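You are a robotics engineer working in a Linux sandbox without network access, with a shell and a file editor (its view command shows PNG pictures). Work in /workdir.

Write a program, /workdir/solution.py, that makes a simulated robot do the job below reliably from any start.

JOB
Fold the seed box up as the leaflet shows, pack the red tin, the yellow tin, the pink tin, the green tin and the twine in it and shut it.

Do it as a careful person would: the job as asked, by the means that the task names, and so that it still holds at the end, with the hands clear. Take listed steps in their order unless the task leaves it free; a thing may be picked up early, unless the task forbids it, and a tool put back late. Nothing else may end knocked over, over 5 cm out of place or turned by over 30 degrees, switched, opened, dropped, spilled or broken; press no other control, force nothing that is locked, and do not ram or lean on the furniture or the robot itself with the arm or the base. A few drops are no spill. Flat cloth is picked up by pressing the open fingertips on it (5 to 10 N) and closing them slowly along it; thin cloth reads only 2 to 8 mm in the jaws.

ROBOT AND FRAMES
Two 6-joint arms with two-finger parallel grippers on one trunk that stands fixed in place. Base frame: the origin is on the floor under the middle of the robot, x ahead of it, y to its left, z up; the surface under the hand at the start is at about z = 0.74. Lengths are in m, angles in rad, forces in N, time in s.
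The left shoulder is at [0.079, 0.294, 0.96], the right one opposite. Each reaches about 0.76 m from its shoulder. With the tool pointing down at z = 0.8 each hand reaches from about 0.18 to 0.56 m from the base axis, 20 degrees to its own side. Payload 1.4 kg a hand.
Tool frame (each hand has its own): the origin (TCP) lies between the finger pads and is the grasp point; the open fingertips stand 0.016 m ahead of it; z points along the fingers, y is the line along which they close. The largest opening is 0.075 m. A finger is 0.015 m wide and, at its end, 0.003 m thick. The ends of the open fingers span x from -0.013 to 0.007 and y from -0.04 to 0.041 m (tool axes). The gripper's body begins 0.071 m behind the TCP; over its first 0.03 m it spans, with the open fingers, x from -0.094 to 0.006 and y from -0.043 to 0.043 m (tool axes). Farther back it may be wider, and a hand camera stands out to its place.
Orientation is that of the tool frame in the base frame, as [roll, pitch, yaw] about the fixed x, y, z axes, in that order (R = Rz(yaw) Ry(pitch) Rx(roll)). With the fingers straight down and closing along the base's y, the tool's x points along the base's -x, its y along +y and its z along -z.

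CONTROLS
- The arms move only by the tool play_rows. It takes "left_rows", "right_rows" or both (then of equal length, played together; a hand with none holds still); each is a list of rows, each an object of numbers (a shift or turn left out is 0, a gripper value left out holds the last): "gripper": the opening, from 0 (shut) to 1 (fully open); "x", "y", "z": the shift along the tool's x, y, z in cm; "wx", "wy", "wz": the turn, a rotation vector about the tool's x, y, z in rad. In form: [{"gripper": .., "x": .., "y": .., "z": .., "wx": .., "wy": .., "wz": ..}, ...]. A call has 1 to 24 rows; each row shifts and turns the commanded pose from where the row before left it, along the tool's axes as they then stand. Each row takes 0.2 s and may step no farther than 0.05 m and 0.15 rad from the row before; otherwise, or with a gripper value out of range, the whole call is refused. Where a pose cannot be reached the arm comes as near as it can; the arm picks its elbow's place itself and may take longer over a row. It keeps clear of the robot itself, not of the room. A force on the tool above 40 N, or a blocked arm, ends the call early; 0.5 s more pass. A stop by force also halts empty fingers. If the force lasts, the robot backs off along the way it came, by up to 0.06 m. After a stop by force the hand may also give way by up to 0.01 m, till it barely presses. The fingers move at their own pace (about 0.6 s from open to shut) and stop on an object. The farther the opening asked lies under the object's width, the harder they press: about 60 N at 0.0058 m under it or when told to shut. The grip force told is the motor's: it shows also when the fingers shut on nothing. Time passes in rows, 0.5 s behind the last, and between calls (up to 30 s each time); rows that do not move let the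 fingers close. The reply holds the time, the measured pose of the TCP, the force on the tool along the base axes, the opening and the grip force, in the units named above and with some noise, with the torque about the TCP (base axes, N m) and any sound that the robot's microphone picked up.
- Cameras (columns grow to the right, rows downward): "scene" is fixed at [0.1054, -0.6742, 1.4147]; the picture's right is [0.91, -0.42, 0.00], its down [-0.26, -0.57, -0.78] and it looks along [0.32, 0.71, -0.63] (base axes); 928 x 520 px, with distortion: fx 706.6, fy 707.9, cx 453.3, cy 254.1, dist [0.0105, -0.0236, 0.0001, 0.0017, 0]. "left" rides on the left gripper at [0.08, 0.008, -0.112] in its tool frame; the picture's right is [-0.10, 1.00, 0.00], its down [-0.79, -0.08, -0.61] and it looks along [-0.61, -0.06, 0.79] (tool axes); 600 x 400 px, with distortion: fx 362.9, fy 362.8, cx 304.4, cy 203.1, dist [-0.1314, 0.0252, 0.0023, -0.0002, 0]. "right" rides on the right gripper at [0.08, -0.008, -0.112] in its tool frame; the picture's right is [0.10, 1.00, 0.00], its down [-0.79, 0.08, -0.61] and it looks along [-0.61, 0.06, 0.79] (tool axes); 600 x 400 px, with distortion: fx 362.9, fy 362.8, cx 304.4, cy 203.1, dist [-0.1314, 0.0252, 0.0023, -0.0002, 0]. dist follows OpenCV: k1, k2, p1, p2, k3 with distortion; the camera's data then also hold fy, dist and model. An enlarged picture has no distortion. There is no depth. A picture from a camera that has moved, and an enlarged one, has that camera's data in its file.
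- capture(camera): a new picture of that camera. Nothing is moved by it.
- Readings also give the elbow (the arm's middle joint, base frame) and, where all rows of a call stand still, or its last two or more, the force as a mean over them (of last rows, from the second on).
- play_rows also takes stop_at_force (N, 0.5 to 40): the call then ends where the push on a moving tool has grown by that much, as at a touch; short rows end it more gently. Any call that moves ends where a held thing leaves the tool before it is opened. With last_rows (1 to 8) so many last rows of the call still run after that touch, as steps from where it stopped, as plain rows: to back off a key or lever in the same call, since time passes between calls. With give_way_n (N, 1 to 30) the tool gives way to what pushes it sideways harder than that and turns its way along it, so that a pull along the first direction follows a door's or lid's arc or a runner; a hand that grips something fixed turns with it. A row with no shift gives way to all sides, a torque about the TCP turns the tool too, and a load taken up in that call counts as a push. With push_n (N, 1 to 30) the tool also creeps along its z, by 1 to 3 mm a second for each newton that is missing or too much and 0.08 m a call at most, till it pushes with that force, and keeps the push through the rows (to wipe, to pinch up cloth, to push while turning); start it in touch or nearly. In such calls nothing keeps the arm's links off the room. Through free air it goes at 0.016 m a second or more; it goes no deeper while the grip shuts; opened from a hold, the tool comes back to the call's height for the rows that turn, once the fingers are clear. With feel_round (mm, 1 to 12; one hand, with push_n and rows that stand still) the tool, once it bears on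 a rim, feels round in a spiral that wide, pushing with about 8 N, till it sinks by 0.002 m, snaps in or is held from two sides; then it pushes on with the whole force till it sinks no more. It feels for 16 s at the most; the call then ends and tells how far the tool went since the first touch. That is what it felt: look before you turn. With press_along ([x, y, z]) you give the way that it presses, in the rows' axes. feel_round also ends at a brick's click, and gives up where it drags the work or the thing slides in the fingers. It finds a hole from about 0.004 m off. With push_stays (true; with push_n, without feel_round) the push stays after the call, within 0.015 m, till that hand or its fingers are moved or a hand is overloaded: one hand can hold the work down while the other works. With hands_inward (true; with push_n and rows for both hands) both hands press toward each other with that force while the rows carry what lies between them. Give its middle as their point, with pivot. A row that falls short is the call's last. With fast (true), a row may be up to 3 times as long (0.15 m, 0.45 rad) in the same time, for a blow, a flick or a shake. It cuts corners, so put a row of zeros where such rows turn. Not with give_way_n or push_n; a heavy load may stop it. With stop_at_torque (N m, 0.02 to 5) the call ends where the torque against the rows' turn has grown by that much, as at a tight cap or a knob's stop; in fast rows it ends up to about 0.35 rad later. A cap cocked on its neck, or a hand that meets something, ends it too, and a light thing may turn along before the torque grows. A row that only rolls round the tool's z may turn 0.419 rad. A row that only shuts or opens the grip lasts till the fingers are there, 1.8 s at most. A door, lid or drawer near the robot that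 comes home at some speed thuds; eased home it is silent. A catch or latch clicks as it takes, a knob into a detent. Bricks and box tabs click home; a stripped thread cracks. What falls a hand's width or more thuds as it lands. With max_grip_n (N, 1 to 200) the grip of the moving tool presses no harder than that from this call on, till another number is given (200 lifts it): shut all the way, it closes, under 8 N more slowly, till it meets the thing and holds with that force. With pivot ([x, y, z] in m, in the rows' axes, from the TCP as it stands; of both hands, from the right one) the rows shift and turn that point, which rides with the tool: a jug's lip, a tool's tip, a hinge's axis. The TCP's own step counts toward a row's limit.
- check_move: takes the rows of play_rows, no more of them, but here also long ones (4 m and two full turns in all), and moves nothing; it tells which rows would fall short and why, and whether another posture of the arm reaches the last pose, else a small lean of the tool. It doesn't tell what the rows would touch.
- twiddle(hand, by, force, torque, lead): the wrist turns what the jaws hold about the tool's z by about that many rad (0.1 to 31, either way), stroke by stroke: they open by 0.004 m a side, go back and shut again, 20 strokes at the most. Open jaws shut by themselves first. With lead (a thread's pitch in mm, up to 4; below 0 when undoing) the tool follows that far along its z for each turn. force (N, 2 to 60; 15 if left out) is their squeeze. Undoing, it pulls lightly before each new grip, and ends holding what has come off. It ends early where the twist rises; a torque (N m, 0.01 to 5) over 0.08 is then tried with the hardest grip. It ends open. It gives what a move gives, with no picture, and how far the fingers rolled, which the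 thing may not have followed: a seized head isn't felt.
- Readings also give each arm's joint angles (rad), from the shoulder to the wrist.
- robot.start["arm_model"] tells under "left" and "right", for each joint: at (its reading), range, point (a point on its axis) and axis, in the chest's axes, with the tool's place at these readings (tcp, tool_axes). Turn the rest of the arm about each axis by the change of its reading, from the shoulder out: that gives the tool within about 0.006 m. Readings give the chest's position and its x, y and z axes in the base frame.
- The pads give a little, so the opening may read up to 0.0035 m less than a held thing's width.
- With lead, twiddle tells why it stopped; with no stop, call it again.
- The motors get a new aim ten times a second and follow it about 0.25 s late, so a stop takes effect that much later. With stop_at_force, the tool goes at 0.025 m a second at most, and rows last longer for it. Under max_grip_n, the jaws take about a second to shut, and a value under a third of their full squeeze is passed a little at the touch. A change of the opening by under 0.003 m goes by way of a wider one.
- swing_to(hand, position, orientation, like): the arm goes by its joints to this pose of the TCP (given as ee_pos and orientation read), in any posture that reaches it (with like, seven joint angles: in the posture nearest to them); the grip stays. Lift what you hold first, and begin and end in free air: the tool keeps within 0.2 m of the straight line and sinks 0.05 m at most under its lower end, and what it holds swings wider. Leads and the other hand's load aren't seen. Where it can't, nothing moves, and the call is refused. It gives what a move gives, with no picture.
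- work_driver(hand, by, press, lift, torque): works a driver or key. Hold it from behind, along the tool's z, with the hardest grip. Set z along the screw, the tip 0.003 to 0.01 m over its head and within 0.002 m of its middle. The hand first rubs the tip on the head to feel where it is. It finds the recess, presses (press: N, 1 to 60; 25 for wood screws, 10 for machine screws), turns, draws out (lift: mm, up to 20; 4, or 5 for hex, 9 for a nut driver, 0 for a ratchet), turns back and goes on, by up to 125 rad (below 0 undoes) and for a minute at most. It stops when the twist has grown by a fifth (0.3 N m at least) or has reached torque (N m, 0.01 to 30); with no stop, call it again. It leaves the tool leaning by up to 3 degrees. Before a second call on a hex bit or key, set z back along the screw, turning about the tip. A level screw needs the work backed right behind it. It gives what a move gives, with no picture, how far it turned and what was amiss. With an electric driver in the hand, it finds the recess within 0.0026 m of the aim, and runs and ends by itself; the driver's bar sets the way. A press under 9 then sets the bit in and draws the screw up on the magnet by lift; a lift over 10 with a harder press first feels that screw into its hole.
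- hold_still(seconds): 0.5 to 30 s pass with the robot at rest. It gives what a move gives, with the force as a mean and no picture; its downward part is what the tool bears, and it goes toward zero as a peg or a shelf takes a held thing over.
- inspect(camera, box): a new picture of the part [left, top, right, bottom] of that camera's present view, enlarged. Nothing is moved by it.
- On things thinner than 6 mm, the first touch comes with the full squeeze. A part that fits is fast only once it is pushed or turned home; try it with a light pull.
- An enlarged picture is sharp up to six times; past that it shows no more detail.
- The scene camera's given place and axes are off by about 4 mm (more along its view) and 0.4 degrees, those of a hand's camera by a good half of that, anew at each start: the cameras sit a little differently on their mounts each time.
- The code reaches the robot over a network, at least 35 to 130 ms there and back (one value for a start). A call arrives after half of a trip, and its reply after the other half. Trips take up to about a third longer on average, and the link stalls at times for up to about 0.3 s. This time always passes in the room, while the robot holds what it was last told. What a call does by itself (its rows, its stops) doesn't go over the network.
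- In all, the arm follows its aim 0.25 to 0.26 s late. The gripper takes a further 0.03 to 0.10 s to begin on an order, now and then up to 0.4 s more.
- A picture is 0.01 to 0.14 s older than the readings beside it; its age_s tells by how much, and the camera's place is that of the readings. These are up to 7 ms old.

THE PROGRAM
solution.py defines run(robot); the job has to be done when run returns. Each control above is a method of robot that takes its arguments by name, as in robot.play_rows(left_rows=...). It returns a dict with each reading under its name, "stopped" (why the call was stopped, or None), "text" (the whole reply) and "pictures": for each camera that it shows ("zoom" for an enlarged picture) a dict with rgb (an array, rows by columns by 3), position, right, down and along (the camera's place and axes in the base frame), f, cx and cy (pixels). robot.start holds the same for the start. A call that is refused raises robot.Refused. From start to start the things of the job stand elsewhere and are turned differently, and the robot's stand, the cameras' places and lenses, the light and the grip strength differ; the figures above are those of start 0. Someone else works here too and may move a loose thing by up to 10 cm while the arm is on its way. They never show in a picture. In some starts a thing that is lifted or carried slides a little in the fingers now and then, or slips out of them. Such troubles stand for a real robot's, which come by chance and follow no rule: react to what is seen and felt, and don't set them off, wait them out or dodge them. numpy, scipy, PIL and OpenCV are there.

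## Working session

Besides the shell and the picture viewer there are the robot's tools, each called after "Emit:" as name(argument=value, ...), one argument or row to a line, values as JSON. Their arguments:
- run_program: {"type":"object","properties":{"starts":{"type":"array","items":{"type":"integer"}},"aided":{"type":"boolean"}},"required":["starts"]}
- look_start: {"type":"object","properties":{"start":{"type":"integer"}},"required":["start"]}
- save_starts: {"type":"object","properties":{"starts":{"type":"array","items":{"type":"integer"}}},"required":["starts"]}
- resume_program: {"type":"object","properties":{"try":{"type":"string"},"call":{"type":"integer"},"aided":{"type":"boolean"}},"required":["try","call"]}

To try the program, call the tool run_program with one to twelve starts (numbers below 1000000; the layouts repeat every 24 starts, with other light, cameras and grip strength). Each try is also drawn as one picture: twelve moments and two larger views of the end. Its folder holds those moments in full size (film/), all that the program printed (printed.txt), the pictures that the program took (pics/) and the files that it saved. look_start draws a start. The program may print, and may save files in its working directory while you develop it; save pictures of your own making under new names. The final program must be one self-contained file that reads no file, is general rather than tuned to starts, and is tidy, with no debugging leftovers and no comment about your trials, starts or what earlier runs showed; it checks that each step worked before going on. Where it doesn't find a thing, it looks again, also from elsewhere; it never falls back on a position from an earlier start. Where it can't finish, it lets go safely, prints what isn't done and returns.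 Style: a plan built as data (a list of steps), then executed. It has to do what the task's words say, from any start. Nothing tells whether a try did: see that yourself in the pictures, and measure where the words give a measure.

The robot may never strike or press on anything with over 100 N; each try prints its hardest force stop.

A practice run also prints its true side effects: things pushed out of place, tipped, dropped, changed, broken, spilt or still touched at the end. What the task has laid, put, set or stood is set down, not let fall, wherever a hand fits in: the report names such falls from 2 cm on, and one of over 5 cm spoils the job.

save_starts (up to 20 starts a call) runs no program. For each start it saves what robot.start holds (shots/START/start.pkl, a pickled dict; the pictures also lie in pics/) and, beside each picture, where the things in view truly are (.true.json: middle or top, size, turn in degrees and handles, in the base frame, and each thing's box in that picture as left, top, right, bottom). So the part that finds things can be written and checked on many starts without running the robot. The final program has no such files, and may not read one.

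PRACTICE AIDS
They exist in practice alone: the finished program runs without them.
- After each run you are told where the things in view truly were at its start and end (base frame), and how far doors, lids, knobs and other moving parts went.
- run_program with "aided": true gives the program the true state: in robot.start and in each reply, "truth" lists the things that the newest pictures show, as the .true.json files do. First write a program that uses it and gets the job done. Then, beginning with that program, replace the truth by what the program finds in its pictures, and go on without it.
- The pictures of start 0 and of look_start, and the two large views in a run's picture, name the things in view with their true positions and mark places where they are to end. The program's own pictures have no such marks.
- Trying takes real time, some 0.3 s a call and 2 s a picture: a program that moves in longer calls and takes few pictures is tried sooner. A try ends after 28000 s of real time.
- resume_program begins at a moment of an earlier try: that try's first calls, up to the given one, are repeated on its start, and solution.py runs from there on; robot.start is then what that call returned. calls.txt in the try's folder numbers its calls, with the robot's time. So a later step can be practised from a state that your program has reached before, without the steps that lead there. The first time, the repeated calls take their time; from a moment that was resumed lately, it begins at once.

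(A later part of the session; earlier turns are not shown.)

```bash
cd /workdir && tail -c +26001 dev/job.py; cat dev/plan.py
```

```text
stance, 25, speed=0.1), key(start, stance, speed=0.06))
        self.hands.settle([hand], within=0.002, tries=2)
        self.move(hand, key(start, stance, meet=False, grip=0, speed=0.04, rest=5), max_grip_n=30)
        self.move(hand, key(goal, stance, meet=False, speed=0.07))
        self.hands.settle([hand], within=0.002, tries=2)
        self.world.box = goal
        self.move(hand, key(goal, stance, grip=40, rest=2), key(goal, stance, 55, speed=0.1), max_grip_n=200)
        self.look(hand, {'far side': self.world.fold['far side']}, back=False)

    def side(self, name):
        sign = 1 if name == 'far side' else -1
        spots = [(sign * u, v, abs(u - 30) * 2e-5 + abs(v) * 5e-5) for u in (-20, 10, 40, 65) for v in (-100, -50, -30, 30, 50, 100)]
        self.raise_panel(name, (0, 25, -25), spots, 145, 75)

    def ear(self, name):
        """Grips an ear from above and twists it in, well past square."""
        side = PANELS[name][0]
        s, t = (1 if 'far' in name else -1), (1 if 'front' in name else -1)

        def key(stance, angle, height=0, meet=False, **how):
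            _, flip, pitch, lean = stance
            sagged = self.world.frames()[name] if meet else None
            return on_wall(self.world.frames(**{name: angle, side: lean})[name], s, flip, pitch, 130, t * 118, height, sagged, **how)
        options, start = [], np.clip(self.world.fold[name], 20, 85)
        for stance in product(HANDS, (1, -1), (0, 15, -15, 30, -30), (82, 90)):
            keys = [key(stance, a, grip=10) for a in (60, 100, 152)] + [key(stance, a, h, a < 90, grip=60) for a in (start, 90) for h in (0, 50)]
            options.append((abs(stance[2]) * 2e-4 + (stance[3] - 82) * 2e-4, stance[0], keys, stance))
        spots = [(u, v, (350 - np.hypot(u - 96 * s, v - 73 * t)) * 1e-5) for u in (-60, 0, 60) for v in (-250, -180, 160)]
        stance, hold = self.arrange(options, spots, [{}])
        hand, self.touched = stance[0], [side, name]
        self.open_to(hold.hand, 0)
        self.open_to(hand, 60)
        self.router.go(**{hold.hand: hold.key(self.world.box, 70).T, hand: key(stance, start, 50, True).T})
        self.look(hand)
        self.pin(hold, 12)
        self.move(hand, key(stance, start, 30, True, speed=0.1), key(stance, start, 0, True, speed=0.06))
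        self.hands.settle([hand], within=0.003, tries=1)
        self.move(hand, key(stance, start, grip=0, speed=0.04, rest=5), max_grip_n=15)
        self.move(hand, *[key(stance, a, speed=0.3) for a in np.linspace(start, 152, 9)[1:]])
        self.wait(6)
        if DEV: rep(self, hand)
        self.move(hand, *[key(stance, a, speed=0.3) for a in np.linspace(152, 90, 5)[1:]])
        self.move(hand, key(stance, 90, grip=30, rest=2), key(stance, 90, 50, speed=0.1), max_grip_n=200)
        self.look(hand, {side: self.world.fold[side], name: 88}, back=False)
        self.unpin()
        if self.world.fold[name] < 80:
            raise Trouble(f'the {name} does not stay in')

    def front(self):
        """Raises the front wall, and breaks the inner wall's crease with that wall in the jaws."""
        spots = [(u, v, abs(u) * 2e-5 + abs(v + 20) * 4e-5) for u in (-30, 0, 30) for v in (-50, -35, -20)]
        crease = self.get_at(self.creases('front', (0, 15, -15)), lambda c: c.approach() + [c.arc(20, 0), c.arc(45, 0), c.held(0, 90), c.held(98, 118)],
                             spots, [{'front': 90}])
        hand = crease.hand
        for attempt in range(7):
            crease.follow(self.world)
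            if crease.rest[2] > 20 and crease.rest[0] > 35:
                break
            if crease.rest[0] < 9:
                if attempt > 3:
                    raise Trouble('the front wall does not lift')
                if crease.height() < 6:
                    self.lift_edge(crease, 1.0)
                self.bend(crease, 45, 0.45)
                expected = {'front': 18, 'inner': crease.rest[2]}
            else:
                self.engage(crease, 18)
                self.move(hand, *[crease.arc(a, f, speed=0.06) for a, f in zip(np.linspace(crease.rest[0], 46, 4)[1:], (0.7, 1.4, 2))])
                (x, z), _, _ = crease.touch(crease.bent(46), 18)
                slope = crease.bent(46).sum() + 2
                self.move(hand, crease.outer(x, z, 20, slope - 88, (-2, 1), grip=20), crease.held(46, slope, -2, grip=0, rest=4), max_grip_n=50)
                self.move(hand, *[crease.held(*k, speed=0.06) for k in ((40, slope, 3), (30, 68, 4.5), (15, 70, 5), (0, 75, 6), (0, 90, 7))])
                self.move(hand, *[crease.held(*k, speed=0.08) for k in ((15, 80, 2), (38, 85, -1), (60, 97, -3), (80, 108, -4), (98, 118, -5))])
                self.wait(2)
                self.move(hand, crease.held(80, 108, -2, speed=0.08), crease.held(58, 95, speed=0.08))
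                self.move(hand, crease.held(58, 95, grip=65, rest=2), crease.middle(45, 125, 65, -10, speed=0.1), max_grip_n=200)
                expected = {'front': 50, 'inner': 36}
            self.look(hand, expected)
        else:
            raise Trouble('the front wall does not rise')
        self.unpin()

    def roll(self):
        """Rolls the inner wall over the ears, pinches it to the front wall and presses it down till its tabs click."""
        def behind(c, share, **how):
            angles = c.rest + share * ((90, 6, max(56, c.rest[1:].sum())) - c.rest)
            place = c.touch(angles, 12)[0] + [3 - 2 * share, 0]
            return c.inner(*place, 65, -20, 4.5 * share * direction(angles.sum() + 90), grip=65, **how)

        def approach(c):
            x, z = c.touch(c.rest)[0]
            if curled:
                return [c.outer(62, 75, 75, -20, grip=75), c.outer(50, 30, 75, -20, speed=0.1)]
            return [c.inner(x + 20, z + 25, 65, -20, grip=65), c.inner(x + 12, z - 12, 65, -20, speed=0.1)]

        def upright(c):
            if curled:
                keys = [c.outer(*45 * direction(a - 2), 75, -20, (-f, 0), speed=0.06) for a, f in zip(np.linspace(c.rest[0], 90, 5), (0, 1, 2, 3, 4))]
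                return keys + [c.outer(1.5, 45, 50, -20, (-4, 0), grip=50, rest=2)]
            return [behind(c, share, speed=0.06) for share in np.linspace(0, 1, 5)]
        curled = self.world.fold['top'] + self.world.fold['inner'] > 80
        if self.world.fold['front'] > 84 and self.world.fold['inner'] > 75:
            return
        creases = [c for flip in (1, -1) for c in self.creases('front', (-55 * flip, -40 * flip), (0,), (flip,))]
        spots = [(u, v, abs(u) * 2e-5 + abs(v + 20) * 4e-5) for u in (-30, 0, 30) for v in (-50, -35, -20)]
        crease = self.get_at(creases, lambda c: approach(c) + [c.roll(s, 0) for s in (150, 200, 270)] + [c.palm(0), c.middle(-3.5, 75)], spots, [{'front': 90}], 10)
        crease.follow(self.world)
        hand, arm = crease.hand, self.hands[crease.hand]
        self.move(hand, *approach(crease))
        self.hands.settle([hand], within=0.003, tries=1)
        self.move(hand, *upright(crease))
        slope, force = 185 if curled else 152, 7
        for _ in range(16):
            self.move(hand, crease.roll(slope + 18, force, speed=0.05, rest=1), max_grip_n=50, loose=True)
            x, z = crease.fingertip(arm)
            slope, force = np.degrees(np.arctan2(z - 57, x + 3)) % 360, np.clip(-arm.needed()[2] + 1, 7, 19)
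            if slope > 213:
                break
        else:
            raise Trouble('the inner wall does not go over the ears')
        keys = [crease.roll(s, 14, speed=0.1, rest=rest) for s, rest in ((245, 0), (258, 0), (270, 10))]
        for key in keys:
            key.grip = 0
        self.hands.heard = ''
        self.move(hand, *keys, loose=True)
        for _ in range(5):
            if self.seat(crease):
                break
        self.move(hand, crease.palm(26, grip=18, rest=4), max_grip_n=12, loose=True)
        self.move(hand, crease.palm(3, grip=45, rest=2), crease.middle(-3.5, 75, speed=0.1), max_grip_n=200, loose=True)
        if 'click' not in self.hands.heard:
            self.world.fold.update(front=52, top=27, inner=70)
            raise Trouble('the tabs do not click into their slots')
        self.world.fold.update({name: 90 for name in PANELS if 'side' in name or name.endswith('ear')}, top=88)
        self.look(hand, {'front': 89, 'inner': 92}, back=False)
        self.unpin()
        if self.world.fold['front'] < 84 or self.world.fold['inner'] < 75:
            raise Trouble('the front wall does not hold')

    def seat(self, crease):
        """Pinches the rolled wall flat, presses on its top and eases the pinch; tells whether the tabs have clicked."""
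        move = partial(self.move, crease.hand, loose=True)
        move(crease.middle(-3.5, 17, 10, push=(0, -3), grip=0, speed=0.06, rest=6), max_grip_n=55)
        opening = 1000 * self.hands[crease.hand].width + 3
        move(crease.middle(1.5 - opening / 2, 17, opening, push=(0, -4), grip=opening, rest=3))
        move(crease.palm(4, speed=0.05, rest=1), crease.palm(10, rest=1), crease.palm(18, rest=1), crease.palm(26, rest=4))
        for squeeze in (35, 0) * 3:
            if 'click' in self.hands.heard:
                return True
            if squeeze:
                move(crease.palm(27, grip=0, rest=7), max_grip_n=squeeze)
            else:
                move(*[crease.palm(27, sway, grip=14, rest=2) for sway in (4, -4, 4, -4, 0)])
        if 'click' not in self.hands.heard:
            move(crease.palm(3, grip=14, rest=2))
        return 'click' in self.hands.heard

    def wing(self, name):
        sign = 1 if 'far' in name else -1
        spots = [(sign * u, v, abs(u - 30) * 2e-5 + abs(v + 215) * 5e-5) for u in (-20, 10, 40) for v in (-255, -240, -185, -165, -145)]
        self.raise_panel(name, (-215, -200, -230), spots, 168, 87)

    def flap(self):
        """Lifts the lid by its flap, takes the flap in the jaws and lays the lid down again under it."""
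        def top(c):
            return max(min(48 - 0.74 * c.rest[1], 45), c.rest[0] + 5)
        spots = [(u, v, abs(u) * 2e-5 + abs(v + 50) * 4e-5) for u in (-30, 0, 30) for v in (-50, -20, 10)]
        crease = self.get_at(self.creases('back', (0, 25, -25)), lambda c: c.approach() + [c.arc(20, 0), c.arc(top(c), 0), c.held(56, 70), c.held(9, 95), c.held(9, 122)],
                             spots, [{'back': 60}])
        hand = crease.hand
        for attempt in range(6):
            crease.follow(self.world)
            if crease.rest[2] > 50:
                break
            if crease.height() < 22:
                if attempt and crease.height() < 6:
                    self.lift_edge(crease, 1.0)
                self.bend(crease, 32, 0.25)
                expected = {'back': 4, 'lid': 4}
            else:
                self.engage(crease, 18)
                keys, angles = [], crease.bent(top(crease))
                for angle, force, crease.overlap in zip(np.linspace(crease.rest[0], angles[0], 5)[1:], (0.3, 0.5, 0.7, 0.8), (18, 20, 24, 28)):
                    keys.append(crease.arc(angle, force, 3.5, speed=0.09))
                self.move(hand, *keys)
                (x, z), _, _ = crease.touch(angles, 24)
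                angle, slope = angles[0] + 0.74 * angles[1], min(angles.sum(), 70)
                self.move(hand, crease.outer(x, z, 20, slope - 90, (-1, 0.5), grip=20), crease.held(angle, slope, -1, grip=0, rest=4), max_grip_n=50)
                self.move(hand, *[crease.held(*k, speed=0.1) for k in ((48, 70, 0.5), (38, 75, 1), (26, 80, 1.5), (16, 88, 1.5), (10, 100, 2), (9, 122, 2))])
                self.wait(3)
                self.move(hand, *[crease.held(*k, speed=0.1) for k in ((14, 110, 1), (22, 92, 0))])
                key = crease.held(22, 92, grip=50, rest=2)
                self.move(hand, key, Key(pose(key.T[:3, :3], key.T[:3, 3] + 0.06 * UP), speed=0.1), max_grip_n=200)
                expected = {'back': 15, 'lid': 8, 'flap': 62}
            self.look(hand, expected)
        else:
            raise Trouble('the flap does not stay up')
        self.unpin()

    def grasp_room(self, hand, name, foot, bearing, pitch, opening):
        """The room (m) that a hand has when it comes down round a thing that stands at this foot."""
        arm, frames = self.hands[hand], self.world.frames()
        (q, reach), (_, above) = (arm.joints(grasp(foot, bearing, pitch, height).T) for height in (0, CARRY))
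        if min(reach, above) < 0.03:
            return -1.0
        centres, radii = shape = balls(arm, q, opening / 1000)
        others = np.array([place for other, place in self.world.feet().items() if other != name])
        beside, over = cdist(centres[:, :2], others[:, :2]) - 0.0215, centres[:, 2:] - others[:, 2] - 0.022
        goods = np.min(np.hypot(np.maximum(beside, 0), np.maximum(over, 0)) - radii[:, None])
        del frames['floor']
        return min(reach / 10, goods + 0.003, self.world.gap_to_room(shape, picking=True), self.world.gap_to_box(shape, frames) + 0.002)

    def plan_carry(self, name, spots, pitches):
        """The hand, its bearing and pitch at the thing and at its new place, and that place; None if there is no way."""
        foot, best = self.world.feet()[name], (0.0, None)

        def stance(hand, foot, pitch, opening):
            natural = np.degrees(np.arctan2(*(foot - SHOULDER[hand])[1::-1]))
            return max((min(self.grasp_room(hand, name, foot, natural + turn, pitch, opening), 0.008) - 1e-5 * abs(turn) - self.whim() / 3, natural + turn, pitch)
                       for turn in range(-90, 91, 15))
        for hand, pitch in product(HANDS, pitches):
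            room, *take = stance(hand, foot, pitch, 60)
            for rank, place in enumerate(spots):
                cost = 2e-4 * rank + 2e-5 * abs(pitch - 20)
                if room - cost > best[0]:
                    there, *put = stance(hand, apply(self.world.box, place), pitch, 44)
                    best = max(best, (min(room, there) - cost, (hand, take, put, place)), key=lambda b: b[0])
        if DEV: print('carry', name, round(1000 * best[0], 1), best[1] and f'{best[1][0]} {np.round(best[1][1])} {np.round(best[1][2])} {1000 * best[1][3][:2]}')
        return best[1] if best[0] > 0.003 else None

    def carry_over(self, hand, start, end):
        """Takes a held thing from over one place to over another, as low as the box allows; both are (foot, bearing, pitch)."""
        arm, frames, ways = self.hands[hand], self.world.frames(), []
        gate = apply(self.world.box, [0.15, 0.01, 0])
        for rise, feet in product((12, 30, 50, 70), ([start[0], end[0]], [start[0], gate, end[0]])):
            lengths = np.r_[0, np.cumsum(np.linalg.norm(np.diff(feet, axis=0), axis=1))]
            keys, room = [], 0.014
            for length in np.linspace(0, lengths[-1], 3 + int(lengths[-1] / 0.03))[1:]:
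                foot = np.array([np.interp(length, lengths, part) for part in np.transpose(feet)])
                height = CARRY + rise * min(1, length / 0.03, (lengths[-1] - length) / 0.03)
                keys.append(grasp(foot, np.interp(length, lengths[[0, -1]], (start[1], end[1])), start[2], height, speed=0.15))
                q, reach = arm.joints(keys[-1].T)
                hand_shape, thing = balls(arm, q, arm.width), (foot + height / 1000 * UP + TIN_RIM, 0.004)
                room = min(room, reach / 2, self.world.gap_to_box(hand_shape, frames), self.world.gap_to_box(thing, frames), self.world.gap_to_room(hand_shape))
            ways.append((room - 5e-5 * rise - 0.005 * lengths[-1], keys))
        if DEV: print('way', [round(1000 * w[0]) for w in ways])
        self.move(hand, *max(ways, key=lambda way: way[0])[1])

    def pick_up(self, hand, name, foot, *stance):
        self.router.go(**{hand: grasp(foot, *stance, CARRY).T})
        self.move(hand, grasp(foot, *stance, 45, grip=60, speed=0.08), grasp(foot, *stance, 24, speed=0.05))
        self.hands.settle([hand], within=0.0015, tries=2)
        self.move(hand, grasp(foot, *stance, 5, speed=0.04))
        self.hands.settle([hand], within=0.0015, tries=1)
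        self.move(hand, grasp(foot, *stance, speed=0.02))
        self.move(hand, grasp(foot, *stance, grip=0, rest=6), max_grip_n=40)
        if abs(self.hands[hand].width + 0.001 - GOODS[name][1]) > 0.004:
            raise Trouble(f'the {name} is not in the fingers')
        self.move(hand, grasp(foot, *stance, 15, speed=0.04), grasp(foot, *stance, CARRY, speed=0.08))

    def set_down(self, hand, foot, *stance):
        self.move(hand, grasp(foot, *stance, 28, speed=0.06))
        self.hands.settle([hand], within=0.002, tries=1)
        self.move(hand, grasp(foot, *stance, 6, speed=0.04), grasp(foot, *stance, -1, speed=0.02), grasp(foot, *stance, -1, push=(0, 0, -3), rest=2))
        self.move(hand, grasp(foot, *stance, -1, push=(0, 0, -1), grip=50, rest=3), grasp(foot, *stance, 25, speed=0.05),
                  grasp(foot, *stance, CARRY + 10, speed=0.1), grasp(foot, *stance, CARRY + 10, grip=75, rest=2), max_grip_n=200)

    def carry(self, name, hand, take, put, place):
        """Looks closely at a thing, picks it up and sets it down in the box; if the box has strayed, puts the thing back."""
        arm, before = self.hands[hand], self.world.feet()[name]
        self.open_to(hand, 75)
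        self.router.go(**{other_hand(hand): None})
        foot = self.world.goods[name] = self.eyes.sight(hand, name, before, take[0])
        self.world.packed.pop(name, None)
        if np.linalg.norm(foot - before) > 0.012:
            raise Moved(f'the {name} has shifted')
        target = apply(self.world.box, place)
        self.pick_up(hand, name, foot, *take)
        try:
            self.carry_over(hand, (foot, *take), (target, *put))
            self.hands.settle([hand], within=0.003, tries=1)
            fit = self.eyes.track(hand, [], False, most=1)
            if fit:
                self.eyes.accept(fit)
            else:
                self.look(other_hand(hand), back=False)
        except Trouble:
            here = np.r_[apply(arm.T, [0, 0, 0.008])[:2], foot[2]]
            if arm.width > 0.03 and self.hands.reading[hand + '_finger_force'] > 10:
                self.router.go(**{other_hand(hand): None})
                self.carry_over(hand, (here, *put), (foot, *take))
                self.set_down(hand, foot, *take)
            else:
                self.world.goods[name] = here
            raise
        target = self.world.goods[name] = apply(self.world.box, place)
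        self.set_down(hand, target, *put)
        self.world.goods[name] = self.eyes.sight(hand, name, target, put[0])
        place = apply(inverse(self.world.box), self.world.goods[name])
        if abs(place[0]) > 0.066 or not -0.048 < place[1] < 0.034:
            raise Trouble(f'the {name} is not well inside the box')
        self.world.packed[name] = place

    def pack(self, name):
        """Brings a thing to a free corner of the box, by way of its middle if need be; the last one stays there."""
        self.touched = []
        for _ in range(2):
            taken = np.array([place for other, place in self.world.packed.items() if other != name] + [np.ones(3)])
            corners = [place for place in CORNERS if cdist([place], taken).min() > 0.035]
            direct = corners and self.plan_carry(name, corners, (20, 28, 36, 12, 44))
            plan = direct or self.plan_carry(name, [MIDDLE], (20, 28, 36, 12, 44, 52))
            if not plan:
                raise Trouble(f'the hands cannot bring the {name} into the box')
            self.carry(name, *plan)
            if direct or not corners:
                break

    def shut(self):
        """One hand pushes the lid over and backs the box; the other straddles the lid's front edge and leads the flap in."""
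        self.touched = ['back', 'lid', 'flap']
        if self.world.shut():
            return
        rear, _ = self.arrange([(cost, c.hand, c.over_lid() + [c.behind_lid(*k) for k in LID_WAY[::2]], c)
                                for cost, c in self.creases('back', (0, 25, -25)) if c.hand == 'right'], [], [])
        fore, _ = self.arrange([(cost, c.hand, [c.on_rim(0), c.on_rim(70), c.astride(40, 62, 10, 30), c.astride(14, 108), c.flush(0)], c)
                                for cost, c in self.creases('front', (0, 25, -25)) if c.hand == 'left'], [], [])
        for hand in HANDS:
            self.open_to(hand, 0)
        self.router.go(left=fore.on_rim(70).T, right=rear.over_lid()[0].T)
        self.look('right')
        for crease in (rear, fore):
            crease.follow(self.world)
        self.swing_lid(rear, fore)
        self.tuck_flap(rear, fore)
        self.wait(5)
        self.look('left', {'back': 90, 'lid': 90}, back=False)
        if not self.world.shut():
            raise Trouble('the lid does not stay shut')

    def swing_lid(self, rear, fore):
        """Pins the front wall and pushes the lid over, low down, so that the back wall stands before the wings come in."""
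        self.move('left', fore.on_rim(20, speed=0.1), fore.on_rim(6, speed=0.04))
        self.hands.settle(['left'], within=0.002, tries=2)
        self.move('left', fore.on_rim(-1, speed=0.015), fore.on_rim(-1, 3, rest=1), fore.on_rim(-1, 6), fore.on_rim(-1, 12, rest=1))
        start = rear.rest[:2]
        self.move('right', *rear.over_lid(), *[rear.behind_lid(*start + s * ((56, 34) - start), 130 - 30 * s, speed=0.08) for s in np.linspace(0, 1, 5)])
        push = np.array([-1, -0.5])
        for k in LID_WAY:
            self.move('right', rear.behind_lid(*k, push, speed=0.06), loose=True)
            push = np.clip(0.3 * push + 0.7 * rear.needed(self.hands['right']), (-6, -4), (0, 1.5))
        square = direction(240)
        self.move('right', rear.behind_lid(*LID_WAY[-1], np.clip(push @ square, 1, 4) * direction(255), rest=1), loose=True)
        self.move('left', fore.on_rim(-1, 5), fore.on_rim(0, rest=1), fore.on_rim(20, speed=0.08), fore.middle(70, 110, 0, -35), fore.astride(40, 62, 10, 50))
        self.world.fold['back'] = 90
        self.look('left', {'lid': 55, 'flap': self.world.fold['flap']})
        if self.world.fold['back'] + self.world.fold['lid'] < 120:
            raise Trouble('the lid has sprung back')
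        for crease in (rear, fore):
            crease.follow(self.world)

    def tuck_flap(self, rear, fore):
        """Holds the lid down with one finger, bends the flap in with the other, and presses the lid flush with the front wall."""
        move, left = partial(self.move, loose=True), self.hands['left']
        slope, flap = 90 - self.world.fold['lid'], self.world.fold['flap']
        (x, z), (c, s) = rear.fingertip(self.hands['right']), cos_sin(44)
        opening = np.clip((1.5 - x) / c, 30, 75)

        def backing(height, force, down=0, off=0, **how):
            return rear.outer(1.5 + off, height, opening, -44, (-force, -down), grip=opening, **how)
        move('right', backing(z - opening * s, 0.7, -self.hands['right'].push[2], rest=2))
        move('left', fore.astride(slope, flap, 10, 8, speed=0.08))
        self.hands.settle(['left'], within=0.002, tries=2)
        move('left', *[fore.astride(s, flap, 10, push=(0, -f), speed=0.04) for s, f in zip(np.linspace(slope, 26, 4), (0, 0.5, 1, 1.5))])
        move('right', backing(43, 1, speed=0.04, rest=1))
        snap(self, 0.16)
        for deepest, most in ((108, 5), (114, 6.5), (120, 8)):
            down, needed = 1.5, 0
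            for s, f, least in [(26, flap, 0), (25, 80, 0.8), (24, 95, 1.5)] + [(23, deepest, 2.2)] * 2 + [(19, deepest, 2.2)] + [(14, deepest - 3, 2.2)] * 2:
                force = np.clip(0.85 * needed, least, most)
                self.hands.move({'left': [fore.astride(s, f, push=(-force, -down), speed=0.03, rest=1)], 'right': [backing(43, force + 1)]}, loose=True)
                needed, down = -fore.needed(left)[0] * (f > 90), np.clip(0.3 - left.needed()[2], 1, down + 1.2)
                rep(self, 'left'); rep(self, 'right')
            if (left.tip - apply(left.goal, TIP))[2] < 0.0045:
                break
            self.hands.move({'left': [fore.astride(24, 95, push=(-1, -1), speed=0.04), fore.astride(26, flap, 6, push=(0, -1), rest=2)], 'right': [backing(43, 1)]}, loose=True)
        else:
            raise Trouble('the flap does not go in')
        snap(self, 0.16)
        self.hands.move({'left': [fore.astride(13, 92, 1, push=(0, -down), speed=0.06), fore.flush(12, down, 42, -12, speed=0.08), fore.flush(9, down, 40, rest=1)],
                         'right': [backing(43, 1.5)]}, loose=True)
        rep(self, 'left'); rep(self, 'right')
        for s, force in ((4, 4), (0, 6), (0, 9)):
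            move('left', fore.flush(s, force, speed=0.04, rest=2))
        snap(self, 0.16)
        self.wait(4)
        self.hands.move({'left': [fore.flush(0, 3), fore.flush(0, rest=1), fore.middle(-22, 125, speed=0.06)],
                         'right': [backing(43, 0, rest=1), backing(50, 0, off=14), backing(110, 0, off=34)]}, loose=True)
PLAN = [
    ('find the flat box and the goods', Job.survey),
    ('far side up', Job.side, 'far side'),
    ('slide the box to where its walls can be folded', Job.place, 'walls'),
    ('near side up', Job.side, 'near side'),
    *[(name + ' in', Job.ear, name) for name in ('far front ear', 'near front ear', 'far back ear', 'near back ear')],
    ('front wall up', Job.front),
    ('inner wall rolled over the ears', Job.roll),
    ('near wing up', Job.wing, 'near wing'),
    ('slide the box to where its lid can be folded', Job.place, 'lid'),
    ('far wing up', Job.wing, 'far wing'),
    ('lid flap up', Job.flap),
    *[('pack the ' + name, Job.pack, name) for name in GOODS],
    ('lid over and flap tucked in', Job.shut),
]
```

```bash
cd /workdir && cat dev/mot.py dev/eyes.py
```

```text
DOWN = np.diag([-1.0, 1.0, -1.0])
OPEN = 0.075
FRICTION = np.array([4.5, 13.5, 8.0, 4.5, 7.5, 7.5]) / 1000
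STIFFNESS = np.array([80.0, 80.0, 80.0, 10.0, 10.0, 10.0])
PLAY = 0.0022
# An arm's errors: joint zeros, shift and tilt of its mount, shift and turn of its camera.
ERROR_SPREAD = np.array([0.035] * 6 + [0.01, 0.005, 0.004] + [0.01] * 2 + [0.0015] * 3 + [0.004] * 3)


class Trouble(Exception):
    """A step has not worked."""


class Short(Trouble):
    """The robot has not gone all the way, for its own sake."""


def attitude(yaw, pitch=0.0, roll=0.0):
    """Fingers down, pitched away from the camera, rolled along the closing line, then turned (degrees)."""
    y, p, r = np.radians([yaw, pitch, roll])
    return rz(y) @ rx(r) @ ry(-p) @ DOWN


def at_tip(R, tip):
    return pose(R, np.asarray(tip) - R @ TIP)


def between(A, B, s):
    R = A[:3, :3] @ from_rotvec(s * rotvec(A[:3, :3].T @ B[:3, :3]))
    return at_tip(R, (1 - s) * apply(A, TIP) + s * apply(B, TIP))


def as_row(step):
    return dict(zip(('x', 'y', 'z', 'wx', 'wy', 'wz'), map(float, np.r_[100 * step[:3, 3], rotvec(step[:3, :3])])))


def read_pose(hand, reading):
    return pose(Rot.from_euler('xyz', reading[hand + '_orientation']).as_matrix(), reading[hand + '_ee_pos'])


def mount(hand, error):
    R = from_rotvec([error[9], error[10], 0.0])
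    return pose(R, SHOULDER[hand] - R @ SHOULDER[hand] + error[6:9])


def wrist_sag(hand, q):
    points, axes, T = chain(hand, q)
    torque = np.sum(np.cross(apply(T, [-0.035, 0, -0.11]) - points, [0, 0, -9.0]) * axes, 1)
    return np.tanh(torque / 0.05) * [0, 0, 0, 0.004, 0.002, 0.004]


def true_pose(hand, q, side, error):
    return mount(hand, error) @ forward(hand, q + error[:6] + wrist_sag(hand, q) - PLAY * side)


def make_hand():
    """Balls (x, y, z, radius; tool frame, m) that cover the hand's body, and those of a finger from its pad outward."""
    body = [(x, y, -72, 15) for x in (-80, -56, -32, -8) for y in (-32, -11, 11, 32)]
    body += [(-44, 0, z, 33) for z in (-100, -130, -160)] + [(x, 0, -123, 11) for x in range(0, 70, 16)] + [(86, 0, -121, 22)]
    levels = ((13.5, -7, 2.5), (6, -14, 3), (-3, -22, 4), (-13, -31, 6), (-24, -42, 8), (-37, -56, 11), (-52, -90, 12))
    finger = [(x, r, z, r) for z, edge, r in levels for x in np.linspace(6 - r, edge + r, 4)]
    return np.array(body) / 1000, np.array(finger) / 1000


BODY, FINGER = make_hand()
FINGER_BALLS = 2 * len(FINGER)


def balls(arm, q, width, as_read=False):
    """Centres and radii of balls that cover an arm: fingers first, then the hand's body, then the links."""
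    error = 0 * arm.error if as_read else arm.error
    points, _, T = chain(arm.hand, q + error[:6])
    finger = FINGER + [0, width / 2, 0, 0]
    hand = np.vstack([finger, finger * [1, -1, 1, 1], BODY])
    links = [points[k] + s * (points[k + 1] - points[k]) for k in (1, 2) for s in np.linspace(0.2, 1, 5)] + [points[4]]
    centres = np.vstack([apply(T, hand[:, :3]), links])
    return apply(mount(arm.hand, error), centres), np.r_[hand[:, 3], [0.05] * 5 + [0.044] * 5 + [0.04]]


def gap_to_robot(shape):
    """The room between an arm and the plate and columns that the arms stand on, less the distance that the robot keeps."""
    centres, radii = shape
    plate = np.hypot(np.maximum(centres[:, 0] - 0.16, 0), np.maximum(centres[:, 2] - 0.85, 0)) - radii - 0.008
    columns = cdist(centres[:, :2], [place[:2] for place in SHOULDER.values()]).min(1) - radii - 0.07
    return min(plate.min(), columns[:FINGER_BALLS + len(BODY)].min())


class Key:
    """Where a hand is to be: tool pose, opening (m), and the force (N, base axes) that a point of it is to push with."""

    def __init__(self, T, grip=None, push=(0, 0, 0), point=TIP, speed=0.15, by_joints=False, rest=0):
        self.T, self.grip, self.push, self.point = T, grip, np.array(push, float), np.array(point, float)
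        self.speed, self.by_joints, self.rest = speed, by_joints, rest


class Arm:
    def __init__(self, hand, reading):
        self.hand = hand
        self.error = np.zeros(17)
        self.side, self.bias, self.push = np.zeros(6), np.zeros(6), np.zeros(3)
        self.point, self.in_doubt, self.daring = TIP, False, 1.0
        self.sent = read_pose(hand, reading)
        self.read(reading)
        self.aim = self.q.copy()
        self.grip = self.width

    def read(self, reading):
        self.q = solve_joints(self.hand, read_pose(self.hand, reading))[0]
        self.width = reading[self.hand + '_gripper_width']
        self.force = np.array(reading.get(self.hand + '_mean force', reading[self.hand + '_contact_force']))

    def restart(self, reading):
        self.sent, self.aim, self.push, self.bias = read_pose(self.hand, reading), self.q.copy(), np.zeros(3), np.zeros(6)

    @property
    def T(self):
        return true_pose(self.hand, self.q, self.side, self.error)

    @property
    def tip(self):
        return apply(self.T, TIP)

    @property
    def goal(self):
        return true_pose(self.hand, self.aim, self.side, self.error)

    def needed(self):
        """The push that would bring the fingertips to their goal against what holds them now."""
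        J = jacobian(self.hand, self.q, self.point)[:3]
        return self.push + np.linalg.solve(J / STIFFNESS @ J.T, apply(self.goal, self.point) - apply(self.T, self.point))

    def joints(self, T):
        q, room = solve_joints(self.hand, inverse(mount(self.hand, self.error)) @ T)
        q = q - self.error[:6]
        return q - wrist_sag(self.hand, q), min(room + 0.03, np.min(q - Q_LOW), np.min(Q_HIGH - q))

    def share(self, q, push, point, width):
        """How much of a push the soft joints can give before the arm counts as blocked or as aimed at the robot itself."""
        J = jacobian(self.hand, q, point)
        lead = J[:3].T @ push / STIFFNESS
        share = 1 / max(1, max(np.abs(lead).max() / 0.2, np.linalg.norm(J[:3] @ lead) / 0.107, np.linalg.norm(J[3:] @ lead) / 0.35) / self.daring)
        while share * np.linalg.norm(push) > 3 and gap_to_robot(balls(self, q + share * lead, width, as_read=True)) < 0.003:
            share *= 0.93
        return share

    def row(self, q, push, grip):
        """The row that leads the joints to q, allowing for their friction and for the push."""
        self.side = np.clip(self.side + (q - self.aim - PLAY * self.side) / 0.004, -1, 1)
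        self.aim, self.push = q + PLAY * self.side, push * self.share(q, push, self.point, self.width)
        lead = jacobian(self.hand, q, self.point)[:3].T @ self.push / STIFFNESS
        command = np.clip(self.aim + FRICTION * self.side + self.bias + lead, Q_LOW + 0.005, Q_HIGH - 0.005)
        T = forward(self.hand, command)
        step = inverse(self.sent) @ T
        shift, turn = step[:3, 3], rotvec(step[:3, :3])
        share = min(1.0, 0.0495 / max(np.linalg.norm(shift), 1e-9), 0.149 / max(np.linalg.norm(turn), 1e-9))
        step = pose(from_rotvec(turn * share), shift * share)
        self.sent, row = self.sent @ step, as_row(step)
        if grip is not None and abs(grip - self.grip) > 1e-6:
            self.grip = grip
            row['gripper'] = float(np.clip(grip / OPEN, 0, 1))
        return row, {name: getattr(self, name) for name in ('sent', 'aim', 'side', 'push', 'point', 'grip')}


class Hands:
    def __init__(self, robot):
        self.robot = robot
        self.reading, self.heard = robot.start, ''
        self.arm = {h: Arm(h, robot.start) for h in HANDS}

    def __getitem__(self, hand):
        return self.arm[hand]

    def take(self, reply):
        self.reading = reply
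        self.heard += ''.join(line for line in reply['text'].split('\n') if line.startswith('heard'))
        for arm in self.arm.values():
            arm.read(reply)

    def play(self, rows, loose=False, **options):
        """Plays rows; where they end early, the arms' commands are set back to what was played.

        With loose, card that slides out from between the fingers is no reason to end."""
        while any(rows.values()):
            reply = self.robot.play_rows(**{h + '_rows': [row for row, _ in r[:24]] for h, r in rows.items()}, **options)
            self.take(reply)
            played, trouble = 24, reply['stopped'] or ''.join(line for line in reply['text'].split('\n') if 'short by' in line)
            if trouble:
                last = re.search(r'row (\d+)', trouble)
                played = int(last[1]) if last else 1
                for hand, part in rows.items():
                    vars(self[hand]).update(part[:played][-1][1], in_doubt=True)
                if not reply['stopped']:
                    raise Short(trouble)
                if not (loose and 'held thing' in trouble):
                    for hand, arm in self.arm.items():
                        arm.restart(reply)
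                        arm.daring = max(0.7, arm.daring - 0.07 * ('blocked' in trouble and hand in trouble))
                    raise Trouble(trouble)
                self.resume(reply)
            rows = {h: r[played:] for h, r in rows.items()}

    def resume(self, reply):
        """Gives both arms back the commands that a stop has taken from them."""
        rows = {}
        for hand, arm in self.arm.items():
            poses = [between(read_pose(hand, reply), arm.sent, s) for s in np.linspace(0, 1, 5)]
            rows[hand] = [(as_row(inverse(A) @ B), {}) for A, B in zip(poses, poses[1:])]
        if DEV: print('RESUMED')
        self.play(rows, loose=True)

    def move(self, paths, **options):
        """Leads each hand through its keys; the hands pass their n-th keys together."""
        for hand, path in paths.items():
            if min(self[hand].joints(key.T)[1] for key in path) < -0.01:
                raise Trouble(f'a pose is out of the {hand} arm\'s reach')
        rows = {h: [] for h in paths}
        for n in range(max(map(len, paths.values()))):
            keys = {h: path[min(n, len(path) - 1)] for h, path in paths.items()}
            legs = {h: self.leg(self[h], key) for h, key in keys.items()}
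            count = max(c for c, _ in legs.values())
            rest = max(key.rest for key in keys.values())
            for h, key in keys.items():
                arm, grip, push, point = self[h], self[h].grip, self[h].push, self[h].point
                for k in range(count + rest):
                    s = min(1.0, (k + 1) / count)
                    width = None if key.grip is None else grip + s * (key.grip - grip)
                    if width is not None and s < 1 and min(abs(width - arm.grip), abs(width - key.grip)) < 0.0035:
                        width = None
                    arm.point = point + s * (key.point - point)
                    rows[h].append(arm.row(legs[h][1](s), push + s * (key.push - push), width))
        self.play(rows, **options)

    def travel(self, hand, way):
        arm = self[hand]
        arm.bias = np.zeros(6)
        self.move({hand: [Key(true_pose(hand, q, 0, arm.error), speed=0.2, by_joints=True) for q in way]})
        if arm.in_doubt:
            arm.sent, arm.in_doubt = forward(hand, arm.q + FRICTION * arm.side), False
            self.move({hand: [Key(arm.goal, rest=1)]})

    @staticmethod
    def leg(arm, key):
        A, start = arm.goal, arm.aim - PLAY * arm.side
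        end = arm.joints(key.T)[0]

        def joints(s):
            return start + s * (end - start) if key.by_joints else arm.joints(between(A, key.T, s))[0]
        poses = [forward(arm.hand, joints(s)) for s in np.linspace(0, 1, 5)]
        way = 4 * max(np.linalg.norm(P[:3, 3] - Q[:3, 3]) for P, Q in zip(poses, poses[1:]))
        turn = 4 * max(np.linalg.norm(rotvec(P[:3, :3].T @ Q[:3, :3])) for P, Q in zip(poses, poses[1:]))
        return max(1, int(np.ceil(max(way / min(0.2 * key.speed, 0.042), turn / min(1.6 * key.speed, 0.13)) - 0.05))), joints

    def settle(self, hands, within=0.0012, tries=3):
        """Works off what the joints' friction has left of the way; only for hands that touch nothing."""
        for _ in range(tries):
            rows = {}
            for arm in map(self.arm.get, hands):
                if np.linalg.norm(apply(arm.goal, TIP) - arm.tip) > within:
                    miss, side = arm.aim - arm.q, arm.side.copy()
                    turned = (miss * side < 0) & (np.abs(miss) > 0.003)
                    arm.bias = np.clip(arm.bias + np.where(turned, 0.6, 1.0) * miss, -0.03, 0.03)
                    target = arm.aim - PLAY * side
                    arm.side = np.where(turned, np.sign(miss), side)
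                    arm.aim = target + PLAY * arm.side
                    rows[arm.hand] = [arm.row(target, arm.push, None)]
            if not rows:
                break
            self.play(rows)
class Moved(Trouble):
    """A thing is not where it was."""


class Eyes:
    """Takes pictures with the hands' cameras and keeps the world up to date from them."""

    def __init__(self, robot, hands, world, router):
        self.robot, self.hands, self.world, self.router = robot, hands, world, router
        self.lenses = {h: View(robot.start['pictures'][h]) for h in HANDS}
        self.mounts = {h: inverse(read_pose(h, robot.start)) @ self.lenses[h].T for h in HANDS}
        self.chance = np.random.default_rng(1)

    def outlook(self, hand, q):
        """What a hand's camera would have in view with the arm's joints at q."""
        arm, view = self.hands[hand], copy.copy(self.lenses[hand])
        view.posture = hand, q, arm.side.copy(), self.mounts[hand]
        view.T = camera_pose(*view.posture, arm.error)
        view.free = uncovered(view, [balls(a, q if a is arm else a.q, a.width) for a in self.hands.arm.values()])
        return view

    def picture(self, hand):
        reply = self.robot.capture(camera=hand)
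        taken = View(reply['pictures'][hand])
        view = self.outlook(hand, solve_joints(hand, taken.T @ inverse(self.mounts[hand]))[0])
        view.rgb = taken.rgb
        if DEV: keep(self, view, reply)
        return view

    def viewpoint(self, hand, target, R, distance):
        """The joints with which the camera has the target in the free, upper half of its picture; None if there is no room."""
        arm, partner = self.hands[hand], self.hands[other_hand(hand)]
        q, reach = arm.joints(pose(R, target - R @ apply(self.mounts[hand], distance * unit([0, -0.25, 1]))))
        if reach > 0.1 and self.router.gap(arm, q, self.world.frames(), balls(partner, partner.q, partner.width)) > 0.025:
            return q
        return None

    def viewpoints(self, hand, target, scatter, distances, count):
        """Viewpoints drawn by chance, half of them with the hand turned much as it is now."""
        found, draw = [], self.chance.uniform
        for n in range(12 * count):
            R = attitude(draw(-130, 130), draw(-25, 25), draw(-25, 25)) if n % 2 else from_rotvec(draw(-0.6, 0.6, 3)) @ self.hands[hand].T[:3, :3]
            q = self.viewpoint(hand, target + draw(-1, 1, 3) * scatter, R, draw(*distances)) if R[2, 2] < -0.7 else None
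            if q is not None and forward(hand, q)[2, 3] > TABLE + 0.5 * distances[0]:
                found.append(q)
            if len(found) == count:
                break
        return found

    def go_to_first(self, hand, choices):
        """Takes the hand to the first of these joint places that a free way leads to, and leaves the other hand alone."""
        for q in choices[:6]:
            way = self.router.way(hand, self.hands[hand].aim, q, self.hands[other_hand(hand)].q)
            if way:
                with suppress(Short):
                    self.hands.travel(hand, way)
                    return True
        return False

    def track(self, hand, unsure, wide, most=3):
        """The fit to as many pictures, each from where it tells most, as it takes to be sure; None if nothing fits."""
        tracker, arm, fit = Tracker(self.world, unsure), self.hands[hand], None
        for count in range(most):
            if count or wide or most > 1 and tracker.doubts([self.outlook(hand, arm.q)])[0] > 0.03:
                _, panels, corners = tracker.corners(tracker.box, tracker.angles)
                target = corners[panels == panels[-1]].mean(0) * 0.7 + corners[panels == 0].mean(0) * 0.3
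                choices = self.viewpoints(hand, target, np.array([0.05, 0.05, 0]), (0.28, 0.36) if wide else (0.17, 0.3), 24)
                costs = tracker.doubts([self.outlook(hand, q) for q in choices]) * [1 + 0.1 * np.abs(q - arm.q).max() for q in choices]
                if not self.go_to_first(hand, [choices[k] for k in np.argsort(costs)]) and count:
                    break
            tracker.add(self.picture(hand))
            fit, lead = tracker.fit(wide and tracker.box is self.world.box)
            if fit.share > 0.65:
                tracker.box, tracker.angles = fit.box, fit.angles
            doubt = tracker.doubts([None])[0]
            if DEV: print(f'  view {count} {"wide" * wide} share {fit.share:.2f} score {fit.score:.0f} lead {lead:.0f} doubt {1000 * doubt:.1f}', {short(n): round(fit.angles[NAMES.index(n)]) for n in unsure})
            if fit.share > 0.8 and lead > 8 and doubt < 0.003 and count >= bool(unsure):
                break
        return fit if fit.share > 0.72 and fit.score > 0 and doubt < 0.008 else None

    def accept(self, fit):
        change = inverse(self.world.box) @ fit.box
        self.world.box, self.world.fold = fit.box, dict(zip(NAMES, fit.angles))
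        if DEV: report_look(self)
        if np.linalg.norm(change[:2, 3]) > 0.015 or abs(yaw_of(change)) > 0.1:
            raise Moved('the box has shifted')

    def look(self, hand, expected=None, back=True):
        """Finds the box's place, and the angles of the panels that are expected to have changed."""
        arm, unsure = self.hands[hand], list(expected or ())
        self.world.fold.update(expected or {})
        home, fits = arm.aim - PLAY * arm.side, []
        for wide in (False, True, True):
            fits += filter(None, [self.track(hand, unsure, wide)])
            if any(fit.share > 0.8 for fit in fits):
                break
            carriers = CARRIES[:, [NAMES.index(name) for name in unsure]].any(1)
            unsure = [name for name in np.array(NAMES)[carriers] if name not in ('floor', 'top')]
        if not fits:
            raise Trouble('the box does not look as expected')
        self.accept(max(fits, key=lambda fit: fit.share))
        if back and np.abs(arm.aim - home).max() > 0.02 and not self.go_to_first(hand, [home]):
            raise Trouble('no free way back to the work')

    def first_look(self, hand, x, y, yaw):
        """The flat blank's place as one picture from above shows it, or None."""
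        self.router.go(**{hand: at_tip(attitude(yaw, -12), [x, y, 0.97]), other_hand(hand): None})
        view = self.picture(hand)
        box = search_blank(view)
        placed = place_camera(view, box)
        return placed and view.T @ inverse(placed[0])

    def spread_viewpoints(self, hand, count):
        """Views of the blank in postures as unlike each other as the arm allows."""
        found, draw = [], self.chance.uniform
        for _ in range(600):
            target = apply(self.world.box, [draw(-0.06, 0.06), draw(-0.2, 0.1), 0])
            q = self.viewpoint(hand, target, attitude(draw(-130, 130), draw(-25, 20), draw(-25, 25)), draw(0.22, 0.3))
            if q is not None and forward(hand, q)[2, 3] > TABLE + 0.13 and solve_joints(hand, forward(hand, q))[1] > 0.17:
                found.append(q)
        chosen = found[:1]
        while len(chosen) < min(count, len(found)):
            chosen.append(max(found, key=lambda q: min(np.linalg.norm((q - c) * [2, 2, 2, 1.5, 1.5, 0.6]) for c in chosen)))
        return sorted(chosen, key=lambda q: q[5])

    def overview(self, hand, x, y, turn=0):
        """A picture of a place of the table from high above, or None where the hand cannot get there."""
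        bearing = np.degrees(np.arctan2(y - SHOULDER[hand][1], x - SHOULDER[hand][0])) + turn
        choices = [self.viewpoint(hand, np.array([x, y, TABLE]), attitude(bearing, pitch), distance)
                   for distance, pitch in product((0.34, 0.3, 0.26), (-10, 0, 10, 20, 30, 45))]
        if self.go_to_first(hand, [q for q in choices if q is not None and forward(hand, q)[2, 3] > TABLE + 0.14]):
            return self.picture(hand)
        return None

    def survey(self):
        """Finds the flat blank, learns from pictures of it how the arms differ from their readings, and maps the table."""
        for place in (('left', 0.28, 0.1, 0), ('right', 0.28, -0.05, 0), ('left', 0.3, 0.25, 0), ('left', 0.35, 0.1, -60), ('right', 0.35, 0, 60)):
            first = self.first_look(*place)
            if first is not None:
                break
        else:
            raise Trouble('the flat box was not found')
        box = self.world.box = box_frame(*first[:2, 3], yaw_of(first))
        views, around = [], {'left': ((0.66, 0.05), (0.66, 0.28), (0.45, 0.45)), 'right': ((0.66, 0.0), (0.64, -0.2), (0.42, -0.3))}
        for hand in HANDS[::-1]:
            self.router.go(**{other_hand(hand): None})
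            views += [self.picture(hand) for q in self.spread_viewpoints(hand, 9) if self.go_to_first(hand, [q])]
            views += filter(None, [self.overview(hand, *spot) for spot in around[hand]])
        last = self.first_look(*place)
        if last is None or np.linalg.norm((last - first)[:2, 3]) > 0.005 or abs(yaw_of(last) - yaw_of(first)) > 0.03:
            raise Moved('the flat box has shifted')
        shots = [(view.posture, *placed) for view in views for placed in [place_camera(view, box)] if placed]
        if min(sum(shot[0][0] == hand for shot in shots) for hand in HANDS) < 5:
            raise Trouble('too few pictures show the flat box')
        errors, self.world.box = calibrate(shots, box)
        for hand in HANDS:
            self.hands[hand].error = errors[hand]
        for view in views:
            view.T = camera_pose(*view.posture, errors[view.posture[0]])
        for name in GOODS:
            sightings = list(filter(None, [spot(view, name, (0.6, 0.03, SHELF), 0.36) for view in views[9:]]))
            self.world.goods[name] = max(sightings, key=lambda s: s[1])[0] if sightings else self.search(name)
        self.world.furnish(clutter_heights(bare_table(views, self.world.box), np.array(list(self.world.goods.values()))))
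        if DEV: report_survey(self, len(shots))

    def sight(self, hand, name, foot, bearing):
        """Where a thing stands, by a close look at the place where it should be, or else by a search."""
        choices = [self.viewpoint(hand, foot + 0.02 * UP, attitude(bearing, pitch), distance)
                   for pitch, distance in product((8, 18, 28), (0.21, 0.25, 0.3))]
        seen = self.go_to_first(hand, [q for q in choices if q is not None]) and spot(self.picture(hand), name, foot, 0.03)
        if DEV: report_good(self, name, seen or None)
        return seen[0] if seen else self.search(name, foot)

    def search(self, name, around=None):
        """Looks for a thing from above: where it was, then all over the table."""
        box = self.world.box[:2, 3]
        places = [(0.6, 0.15), (0.6, -0.1), box, (0.45, 0.3), (0.45, -0.2), (0.25, 0.2), (0.25, -0.1), (0.7, 0.3), (0.7, -0.2)]
        for n, (x, y) in enumerate(([] if around is None else [around[:2]] * 3) + places):
            hand = 'right' if y < 0 else 'left'
            self.router.go(**{other_hand(hand): None})
            view = self.overview(hand, x, y, (0, 35, -35)[n % 3])
            seen = view and spot(view, name, (x, y, SHELF), 0.3)
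            if seen:
                return seen[0]
        raise Trouble(f'the {name} was not found')
```

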